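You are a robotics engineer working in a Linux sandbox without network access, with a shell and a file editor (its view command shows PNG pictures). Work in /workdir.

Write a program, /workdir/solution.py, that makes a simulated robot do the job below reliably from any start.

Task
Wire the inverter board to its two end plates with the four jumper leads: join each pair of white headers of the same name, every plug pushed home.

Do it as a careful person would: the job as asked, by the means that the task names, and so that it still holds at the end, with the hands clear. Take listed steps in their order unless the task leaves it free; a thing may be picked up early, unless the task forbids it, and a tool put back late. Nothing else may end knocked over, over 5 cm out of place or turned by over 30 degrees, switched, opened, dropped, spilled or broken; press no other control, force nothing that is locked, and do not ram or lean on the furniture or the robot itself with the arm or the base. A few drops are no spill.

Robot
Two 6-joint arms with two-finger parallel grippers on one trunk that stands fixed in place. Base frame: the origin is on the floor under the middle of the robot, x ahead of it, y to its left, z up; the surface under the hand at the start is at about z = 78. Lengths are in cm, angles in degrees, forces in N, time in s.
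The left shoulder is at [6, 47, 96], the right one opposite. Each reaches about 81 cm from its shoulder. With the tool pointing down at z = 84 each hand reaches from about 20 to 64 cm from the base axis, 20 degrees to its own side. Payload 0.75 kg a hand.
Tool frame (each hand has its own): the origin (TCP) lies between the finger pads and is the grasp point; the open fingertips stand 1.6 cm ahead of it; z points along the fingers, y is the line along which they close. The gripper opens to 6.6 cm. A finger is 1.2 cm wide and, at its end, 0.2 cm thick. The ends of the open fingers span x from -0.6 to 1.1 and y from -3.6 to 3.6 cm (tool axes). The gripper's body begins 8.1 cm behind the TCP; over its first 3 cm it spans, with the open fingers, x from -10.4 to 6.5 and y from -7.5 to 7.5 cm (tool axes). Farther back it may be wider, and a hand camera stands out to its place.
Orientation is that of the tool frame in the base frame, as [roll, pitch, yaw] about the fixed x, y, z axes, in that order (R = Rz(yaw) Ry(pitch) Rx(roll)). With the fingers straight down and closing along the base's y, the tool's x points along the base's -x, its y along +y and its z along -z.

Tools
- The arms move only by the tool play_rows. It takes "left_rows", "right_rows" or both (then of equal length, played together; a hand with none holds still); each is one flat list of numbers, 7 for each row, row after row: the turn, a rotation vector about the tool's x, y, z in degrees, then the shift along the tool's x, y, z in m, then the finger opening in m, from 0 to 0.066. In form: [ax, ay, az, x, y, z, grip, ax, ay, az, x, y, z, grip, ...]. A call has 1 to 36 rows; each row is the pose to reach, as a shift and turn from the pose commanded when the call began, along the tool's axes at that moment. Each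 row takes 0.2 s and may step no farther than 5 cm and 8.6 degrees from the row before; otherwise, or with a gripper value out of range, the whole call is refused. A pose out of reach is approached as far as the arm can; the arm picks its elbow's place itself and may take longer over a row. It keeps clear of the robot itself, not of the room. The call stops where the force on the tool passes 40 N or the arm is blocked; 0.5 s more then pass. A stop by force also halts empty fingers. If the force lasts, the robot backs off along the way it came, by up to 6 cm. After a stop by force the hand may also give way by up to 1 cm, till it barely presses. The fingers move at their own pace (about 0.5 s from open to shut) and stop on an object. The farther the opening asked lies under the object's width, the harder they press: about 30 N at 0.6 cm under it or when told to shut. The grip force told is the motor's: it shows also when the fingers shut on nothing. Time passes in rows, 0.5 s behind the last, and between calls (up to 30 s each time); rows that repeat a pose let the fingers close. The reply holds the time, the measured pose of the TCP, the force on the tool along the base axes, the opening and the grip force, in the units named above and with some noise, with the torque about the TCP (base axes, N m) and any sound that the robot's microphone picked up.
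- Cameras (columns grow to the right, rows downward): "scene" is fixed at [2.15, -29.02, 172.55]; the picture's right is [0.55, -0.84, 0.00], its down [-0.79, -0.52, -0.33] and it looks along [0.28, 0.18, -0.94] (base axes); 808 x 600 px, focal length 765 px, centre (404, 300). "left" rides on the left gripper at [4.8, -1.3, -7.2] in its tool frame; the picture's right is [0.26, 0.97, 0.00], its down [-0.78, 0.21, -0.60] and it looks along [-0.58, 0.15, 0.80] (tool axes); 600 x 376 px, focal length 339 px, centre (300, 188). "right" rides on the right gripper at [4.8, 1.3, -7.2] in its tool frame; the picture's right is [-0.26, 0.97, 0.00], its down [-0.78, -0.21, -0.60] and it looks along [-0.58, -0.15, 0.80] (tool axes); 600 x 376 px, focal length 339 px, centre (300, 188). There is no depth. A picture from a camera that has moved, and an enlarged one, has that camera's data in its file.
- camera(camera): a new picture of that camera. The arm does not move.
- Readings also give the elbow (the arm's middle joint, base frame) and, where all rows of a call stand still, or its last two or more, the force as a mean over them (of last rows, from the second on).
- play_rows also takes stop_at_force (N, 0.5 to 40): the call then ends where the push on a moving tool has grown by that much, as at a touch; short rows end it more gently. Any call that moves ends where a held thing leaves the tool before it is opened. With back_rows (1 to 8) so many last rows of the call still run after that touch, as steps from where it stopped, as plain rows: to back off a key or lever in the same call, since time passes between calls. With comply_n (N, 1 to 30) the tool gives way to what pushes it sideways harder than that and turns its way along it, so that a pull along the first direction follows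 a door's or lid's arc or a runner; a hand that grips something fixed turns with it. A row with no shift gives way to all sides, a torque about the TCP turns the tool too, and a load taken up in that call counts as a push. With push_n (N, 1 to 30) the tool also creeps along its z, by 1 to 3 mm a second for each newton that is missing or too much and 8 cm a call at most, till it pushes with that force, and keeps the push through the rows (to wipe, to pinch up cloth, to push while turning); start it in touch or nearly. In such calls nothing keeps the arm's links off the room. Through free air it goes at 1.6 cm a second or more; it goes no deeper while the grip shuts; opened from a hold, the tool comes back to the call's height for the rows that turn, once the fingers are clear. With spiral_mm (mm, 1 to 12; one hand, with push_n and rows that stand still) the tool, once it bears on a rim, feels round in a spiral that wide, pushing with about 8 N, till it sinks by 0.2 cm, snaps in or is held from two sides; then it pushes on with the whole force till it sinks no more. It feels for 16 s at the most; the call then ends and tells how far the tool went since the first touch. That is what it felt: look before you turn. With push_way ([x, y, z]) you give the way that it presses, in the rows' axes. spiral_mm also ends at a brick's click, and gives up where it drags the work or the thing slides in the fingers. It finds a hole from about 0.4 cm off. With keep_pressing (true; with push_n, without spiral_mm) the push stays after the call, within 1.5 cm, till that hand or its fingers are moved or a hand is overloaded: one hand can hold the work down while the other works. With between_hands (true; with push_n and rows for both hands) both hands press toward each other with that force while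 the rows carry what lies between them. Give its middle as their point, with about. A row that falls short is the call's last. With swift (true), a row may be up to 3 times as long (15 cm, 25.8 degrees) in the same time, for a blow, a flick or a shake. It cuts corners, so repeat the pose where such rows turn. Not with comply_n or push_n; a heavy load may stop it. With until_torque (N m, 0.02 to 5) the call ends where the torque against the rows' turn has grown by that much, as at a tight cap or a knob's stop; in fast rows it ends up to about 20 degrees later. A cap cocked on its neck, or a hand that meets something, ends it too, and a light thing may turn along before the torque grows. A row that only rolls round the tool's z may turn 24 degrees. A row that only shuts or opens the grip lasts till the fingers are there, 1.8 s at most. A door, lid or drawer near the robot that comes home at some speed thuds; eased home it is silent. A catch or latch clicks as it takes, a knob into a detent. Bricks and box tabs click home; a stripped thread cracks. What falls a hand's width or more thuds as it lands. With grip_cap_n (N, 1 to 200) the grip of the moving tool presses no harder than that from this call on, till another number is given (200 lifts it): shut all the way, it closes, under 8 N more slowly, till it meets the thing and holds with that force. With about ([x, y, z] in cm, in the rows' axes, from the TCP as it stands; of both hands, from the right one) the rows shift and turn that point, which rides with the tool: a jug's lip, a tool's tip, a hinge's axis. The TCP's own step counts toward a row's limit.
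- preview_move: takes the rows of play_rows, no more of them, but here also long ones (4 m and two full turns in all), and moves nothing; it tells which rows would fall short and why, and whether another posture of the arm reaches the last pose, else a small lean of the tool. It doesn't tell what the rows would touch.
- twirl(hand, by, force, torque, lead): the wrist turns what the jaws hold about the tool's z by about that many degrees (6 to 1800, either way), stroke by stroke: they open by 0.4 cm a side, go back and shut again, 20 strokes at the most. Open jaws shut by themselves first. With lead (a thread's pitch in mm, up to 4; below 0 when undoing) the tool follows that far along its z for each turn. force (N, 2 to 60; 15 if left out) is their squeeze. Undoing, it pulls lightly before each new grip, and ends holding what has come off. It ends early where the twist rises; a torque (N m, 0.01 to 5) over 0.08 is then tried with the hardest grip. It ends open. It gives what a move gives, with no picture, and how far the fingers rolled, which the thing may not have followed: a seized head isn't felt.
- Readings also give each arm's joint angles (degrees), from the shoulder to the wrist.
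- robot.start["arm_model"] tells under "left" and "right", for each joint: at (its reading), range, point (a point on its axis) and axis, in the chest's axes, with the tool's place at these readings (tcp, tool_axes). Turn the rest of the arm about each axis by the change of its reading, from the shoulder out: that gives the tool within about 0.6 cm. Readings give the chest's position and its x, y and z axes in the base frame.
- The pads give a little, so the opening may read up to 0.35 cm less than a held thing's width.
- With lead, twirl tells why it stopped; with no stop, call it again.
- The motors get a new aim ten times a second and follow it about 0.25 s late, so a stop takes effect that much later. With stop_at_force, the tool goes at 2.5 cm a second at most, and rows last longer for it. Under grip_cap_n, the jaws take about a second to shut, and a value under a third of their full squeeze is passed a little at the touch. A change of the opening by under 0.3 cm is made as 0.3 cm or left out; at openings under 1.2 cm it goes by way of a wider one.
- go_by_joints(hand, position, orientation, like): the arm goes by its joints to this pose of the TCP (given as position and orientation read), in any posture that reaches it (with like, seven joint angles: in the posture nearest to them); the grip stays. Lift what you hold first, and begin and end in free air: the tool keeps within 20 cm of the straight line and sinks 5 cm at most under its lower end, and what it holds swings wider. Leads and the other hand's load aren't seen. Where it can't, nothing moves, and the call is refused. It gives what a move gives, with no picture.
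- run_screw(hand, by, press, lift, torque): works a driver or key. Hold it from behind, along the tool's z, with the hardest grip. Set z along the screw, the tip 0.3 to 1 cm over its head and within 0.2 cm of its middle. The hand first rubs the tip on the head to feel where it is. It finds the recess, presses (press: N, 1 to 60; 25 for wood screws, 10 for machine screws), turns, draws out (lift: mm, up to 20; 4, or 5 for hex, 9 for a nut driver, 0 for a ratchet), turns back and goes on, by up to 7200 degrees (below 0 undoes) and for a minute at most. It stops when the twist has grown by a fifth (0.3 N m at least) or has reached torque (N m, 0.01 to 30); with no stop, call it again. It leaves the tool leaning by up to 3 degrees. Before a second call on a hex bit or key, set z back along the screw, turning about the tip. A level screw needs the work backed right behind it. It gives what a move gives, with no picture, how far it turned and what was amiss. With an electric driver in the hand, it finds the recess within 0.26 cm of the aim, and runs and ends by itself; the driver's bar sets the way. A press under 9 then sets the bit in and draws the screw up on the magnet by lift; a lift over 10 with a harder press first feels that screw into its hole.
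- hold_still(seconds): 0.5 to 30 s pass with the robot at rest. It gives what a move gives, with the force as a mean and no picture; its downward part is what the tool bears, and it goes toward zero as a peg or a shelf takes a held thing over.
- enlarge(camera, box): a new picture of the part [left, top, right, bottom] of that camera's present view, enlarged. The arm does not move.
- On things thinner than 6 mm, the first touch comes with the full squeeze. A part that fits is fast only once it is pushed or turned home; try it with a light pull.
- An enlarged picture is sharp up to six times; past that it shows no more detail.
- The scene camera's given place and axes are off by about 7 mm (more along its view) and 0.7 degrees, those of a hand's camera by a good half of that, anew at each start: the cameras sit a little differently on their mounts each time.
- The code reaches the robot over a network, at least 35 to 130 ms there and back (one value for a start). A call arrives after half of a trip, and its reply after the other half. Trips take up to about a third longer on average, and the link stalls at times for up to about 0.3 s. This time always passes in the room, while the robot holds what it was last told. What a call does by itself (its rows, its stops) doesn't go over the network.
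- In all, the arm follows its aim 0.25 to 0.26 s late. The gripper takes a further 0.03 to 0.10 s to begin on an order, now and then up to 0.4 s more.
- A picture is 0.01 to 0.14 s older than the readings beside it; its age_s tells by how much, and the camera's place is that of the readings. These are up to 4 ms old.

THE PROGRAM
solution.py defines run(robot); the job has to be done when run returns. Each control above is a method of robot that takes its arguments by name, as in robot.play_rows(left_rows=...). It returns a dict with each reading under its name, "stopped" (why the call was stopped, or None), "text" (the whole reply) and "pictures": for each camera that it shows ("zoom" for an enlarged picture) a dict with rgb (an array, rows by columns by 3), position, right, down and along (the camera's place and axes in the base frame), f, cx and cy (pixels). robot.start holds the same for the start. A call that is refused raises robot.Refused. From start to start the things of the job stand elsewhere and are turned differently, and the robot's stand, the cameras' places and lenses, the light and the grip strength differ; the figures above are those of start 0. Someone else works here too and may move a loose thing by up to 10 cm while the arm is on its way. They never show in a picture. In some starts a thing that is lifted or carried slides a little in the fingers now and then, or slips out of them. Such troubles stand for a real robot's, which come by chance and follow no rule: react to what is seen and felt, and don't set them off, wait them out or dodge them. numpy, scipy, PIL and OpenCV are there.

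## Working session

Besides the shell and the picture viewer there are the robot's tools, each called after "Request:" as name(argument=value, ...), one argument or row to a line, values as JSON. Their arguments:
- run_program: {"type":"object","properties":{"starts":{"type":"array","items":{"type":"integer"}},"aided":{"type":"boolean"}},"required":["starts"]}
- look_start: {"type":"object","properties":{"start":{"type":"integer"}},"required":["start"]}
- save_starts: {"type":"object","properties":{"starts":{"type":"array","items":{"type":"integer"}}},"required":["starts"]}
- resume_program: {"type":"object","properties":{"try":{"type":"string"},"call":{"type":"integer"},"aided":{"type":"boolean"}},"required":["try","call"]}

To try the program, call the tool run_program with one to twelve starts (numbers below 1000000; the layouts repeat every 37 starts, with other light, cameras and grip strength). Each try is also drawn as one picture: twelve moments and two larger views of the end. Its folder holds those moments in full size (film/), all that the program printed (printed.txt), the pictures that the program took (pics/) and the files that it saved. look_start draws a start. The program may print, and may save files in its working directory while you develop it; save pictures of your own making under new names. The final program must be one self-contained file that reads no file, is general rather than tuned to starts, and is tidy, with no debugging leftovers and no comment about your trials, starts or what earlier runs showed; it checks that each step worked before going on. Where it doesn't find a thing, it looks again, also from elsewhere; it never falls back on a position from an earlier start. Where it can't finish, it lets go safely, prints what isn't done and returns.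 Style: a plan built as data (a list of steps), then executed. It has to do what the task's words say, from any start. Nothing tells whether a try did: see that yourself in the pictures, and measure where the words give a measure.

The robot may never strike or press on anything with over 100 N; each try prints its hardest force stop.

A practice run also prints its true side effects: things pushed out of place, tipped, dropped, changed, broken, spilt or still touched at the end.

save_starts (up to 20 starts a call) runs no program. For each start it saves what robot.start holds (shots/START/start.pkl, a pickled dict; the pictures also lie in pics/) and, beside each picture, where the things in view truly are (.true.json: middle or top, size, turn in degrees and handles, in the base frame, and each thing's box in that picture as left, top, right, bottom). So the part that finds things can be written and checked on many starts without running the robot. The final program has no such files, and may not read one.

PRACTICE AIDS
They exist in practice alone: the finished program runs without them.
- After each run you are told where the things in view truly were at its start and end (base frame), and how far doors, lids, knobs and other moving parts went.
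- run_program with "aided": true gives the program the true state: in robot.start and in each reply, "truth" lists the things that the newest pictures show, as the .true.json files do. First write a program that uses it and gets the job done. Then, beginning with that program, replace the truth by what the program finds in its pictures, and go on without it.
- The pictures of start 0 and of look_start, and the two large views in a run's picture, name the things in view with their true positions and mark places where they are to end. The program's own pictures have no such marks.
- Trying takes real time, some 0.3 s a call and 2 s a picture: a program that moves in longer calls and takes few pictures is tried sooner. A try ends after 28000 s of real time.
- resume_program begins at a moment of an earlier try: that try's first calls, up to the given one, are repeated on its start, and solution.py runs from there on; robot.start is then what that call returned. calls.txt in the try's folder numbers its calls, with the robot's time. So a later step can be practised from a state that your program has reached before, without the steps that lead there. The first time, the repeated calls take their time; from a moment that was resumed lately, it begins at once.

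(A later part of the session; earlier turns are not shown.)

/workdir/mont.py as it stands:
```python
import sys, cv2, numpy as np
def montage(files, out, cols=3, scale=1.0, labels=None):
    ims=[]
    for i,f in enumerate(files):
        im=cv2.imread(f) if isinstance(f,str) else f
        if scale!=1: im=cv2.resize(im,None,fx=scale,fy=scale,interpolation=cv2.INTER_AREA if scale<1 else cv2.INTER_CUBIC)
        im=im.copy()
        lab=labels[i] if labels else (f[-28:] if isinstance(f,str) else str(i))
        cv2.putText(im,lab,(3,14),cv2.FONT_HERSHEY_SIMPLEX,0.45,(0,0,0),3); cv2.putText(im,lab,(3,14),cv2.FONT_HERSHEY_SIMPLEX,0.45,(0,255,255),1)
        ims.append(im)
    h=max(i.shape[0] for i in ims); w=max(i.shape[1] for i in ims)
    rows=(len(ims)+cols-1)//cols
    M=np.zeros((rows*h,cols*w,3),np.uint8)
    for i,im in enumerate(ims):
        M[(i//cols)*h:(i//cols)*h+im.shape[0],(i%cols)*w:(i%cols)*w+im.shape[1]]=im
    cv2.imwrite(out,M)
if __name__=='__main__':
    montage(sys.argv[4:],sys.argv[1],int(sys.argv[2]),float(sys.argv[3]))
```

View /workdir/tmp/m.png

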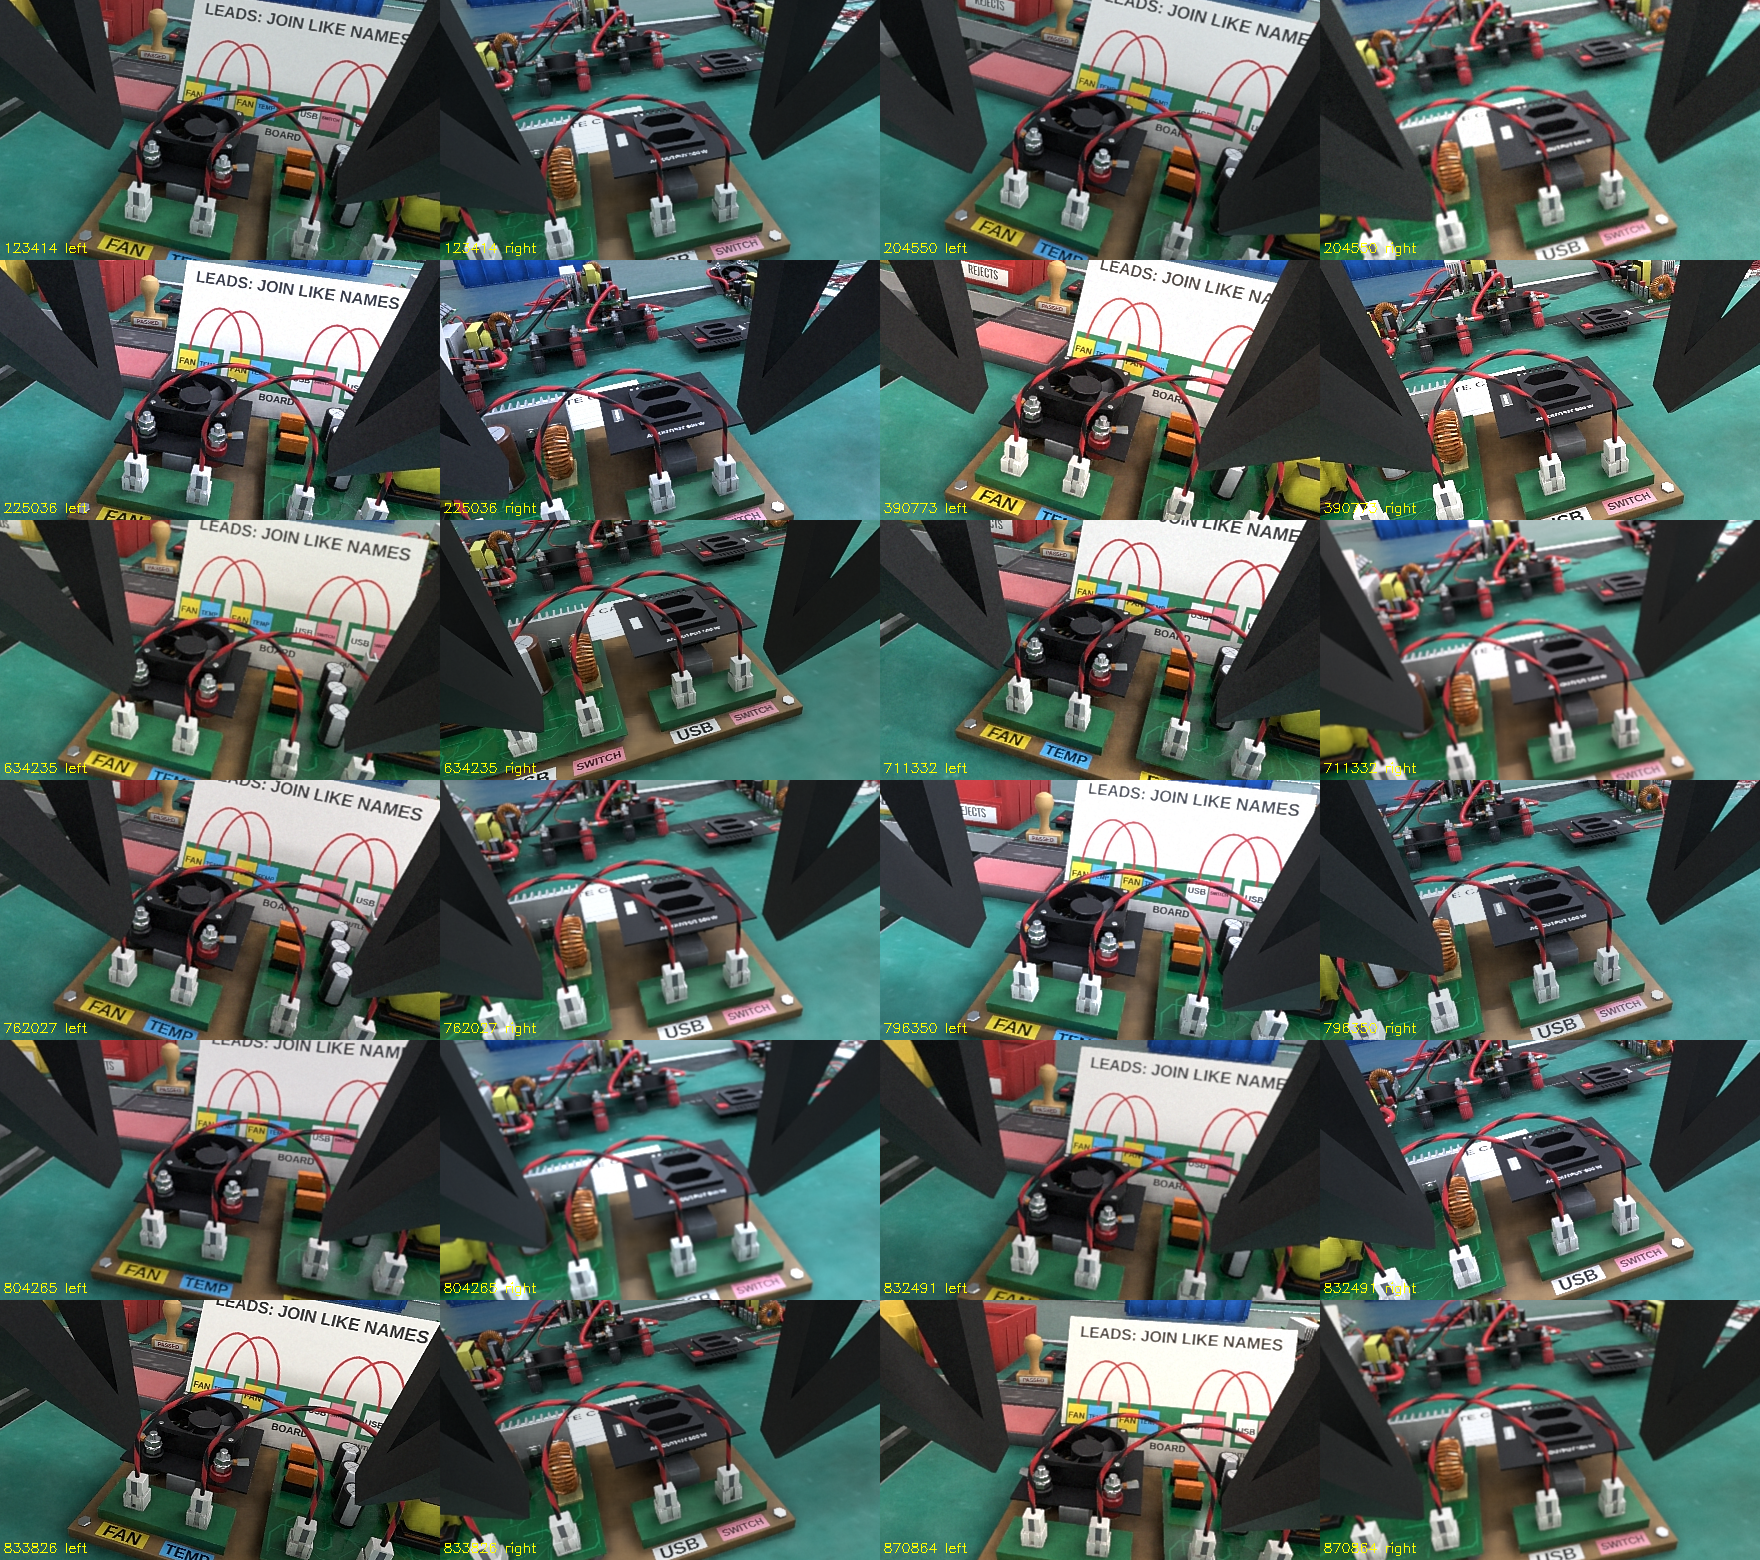

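```bash
cd /workdir/runs/063_start804265/pics && python3 ../../../mont.py ../../../tmp/m.png 4 0.7 263_zoom.png 269_zoom.png 271_zoom.png 277_zoom.png 279_zoom.png 282_zoom.png 284_zoom.png 286_zoom.png 288_zoom.png 294_zoom.png 298_zoom.png 301_left.png; cd /workdir; cmp solution.py runs/063_start832491/solution.py && echo "final file is the one that was run"
```

```text
final file is the one that was run
```

View /workdir/tmp/m.png

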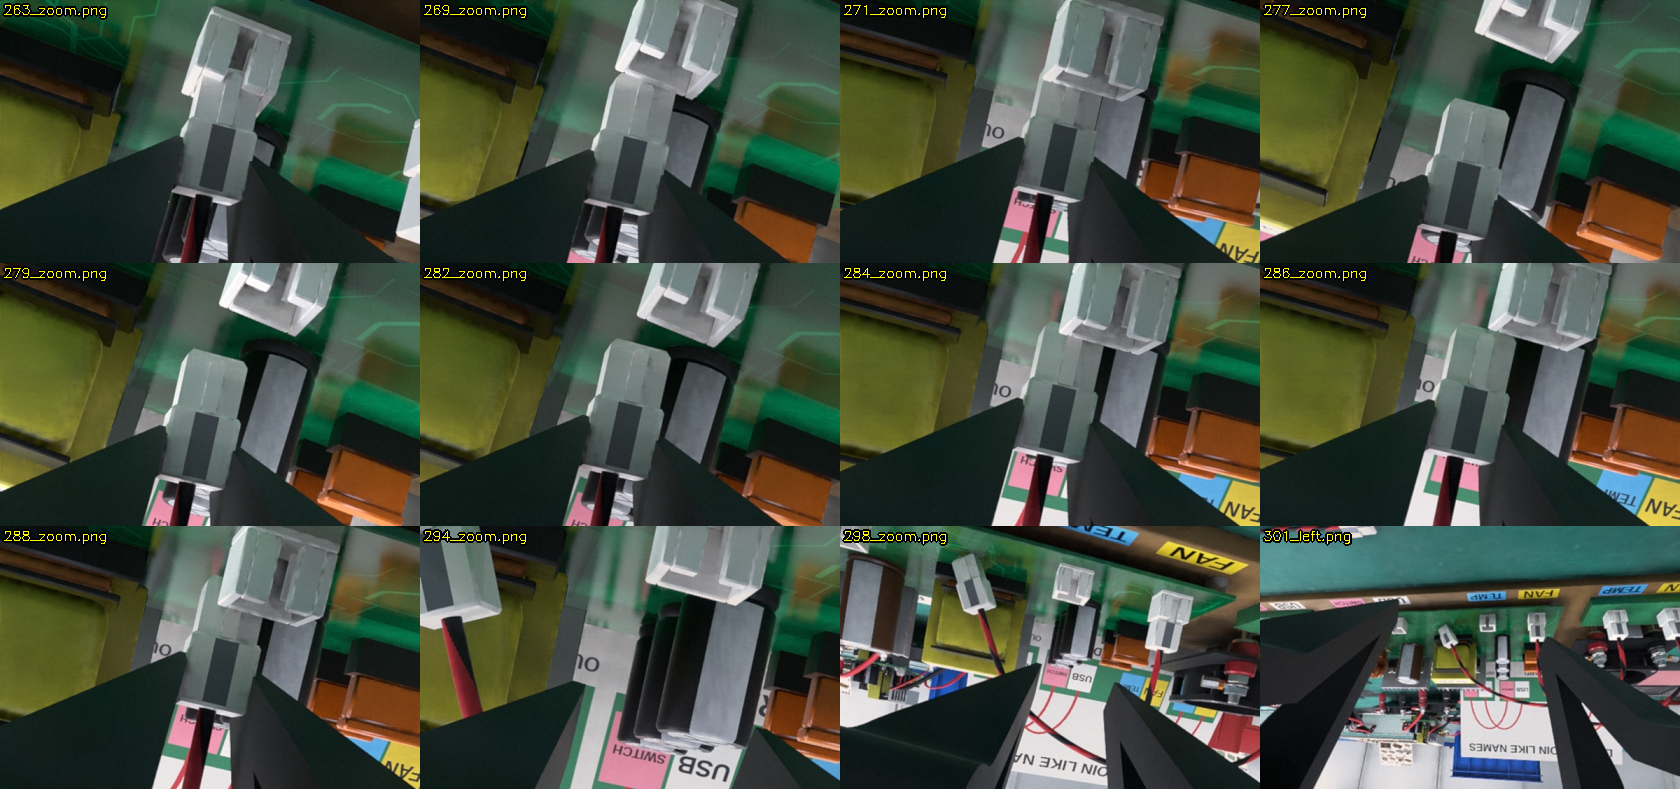

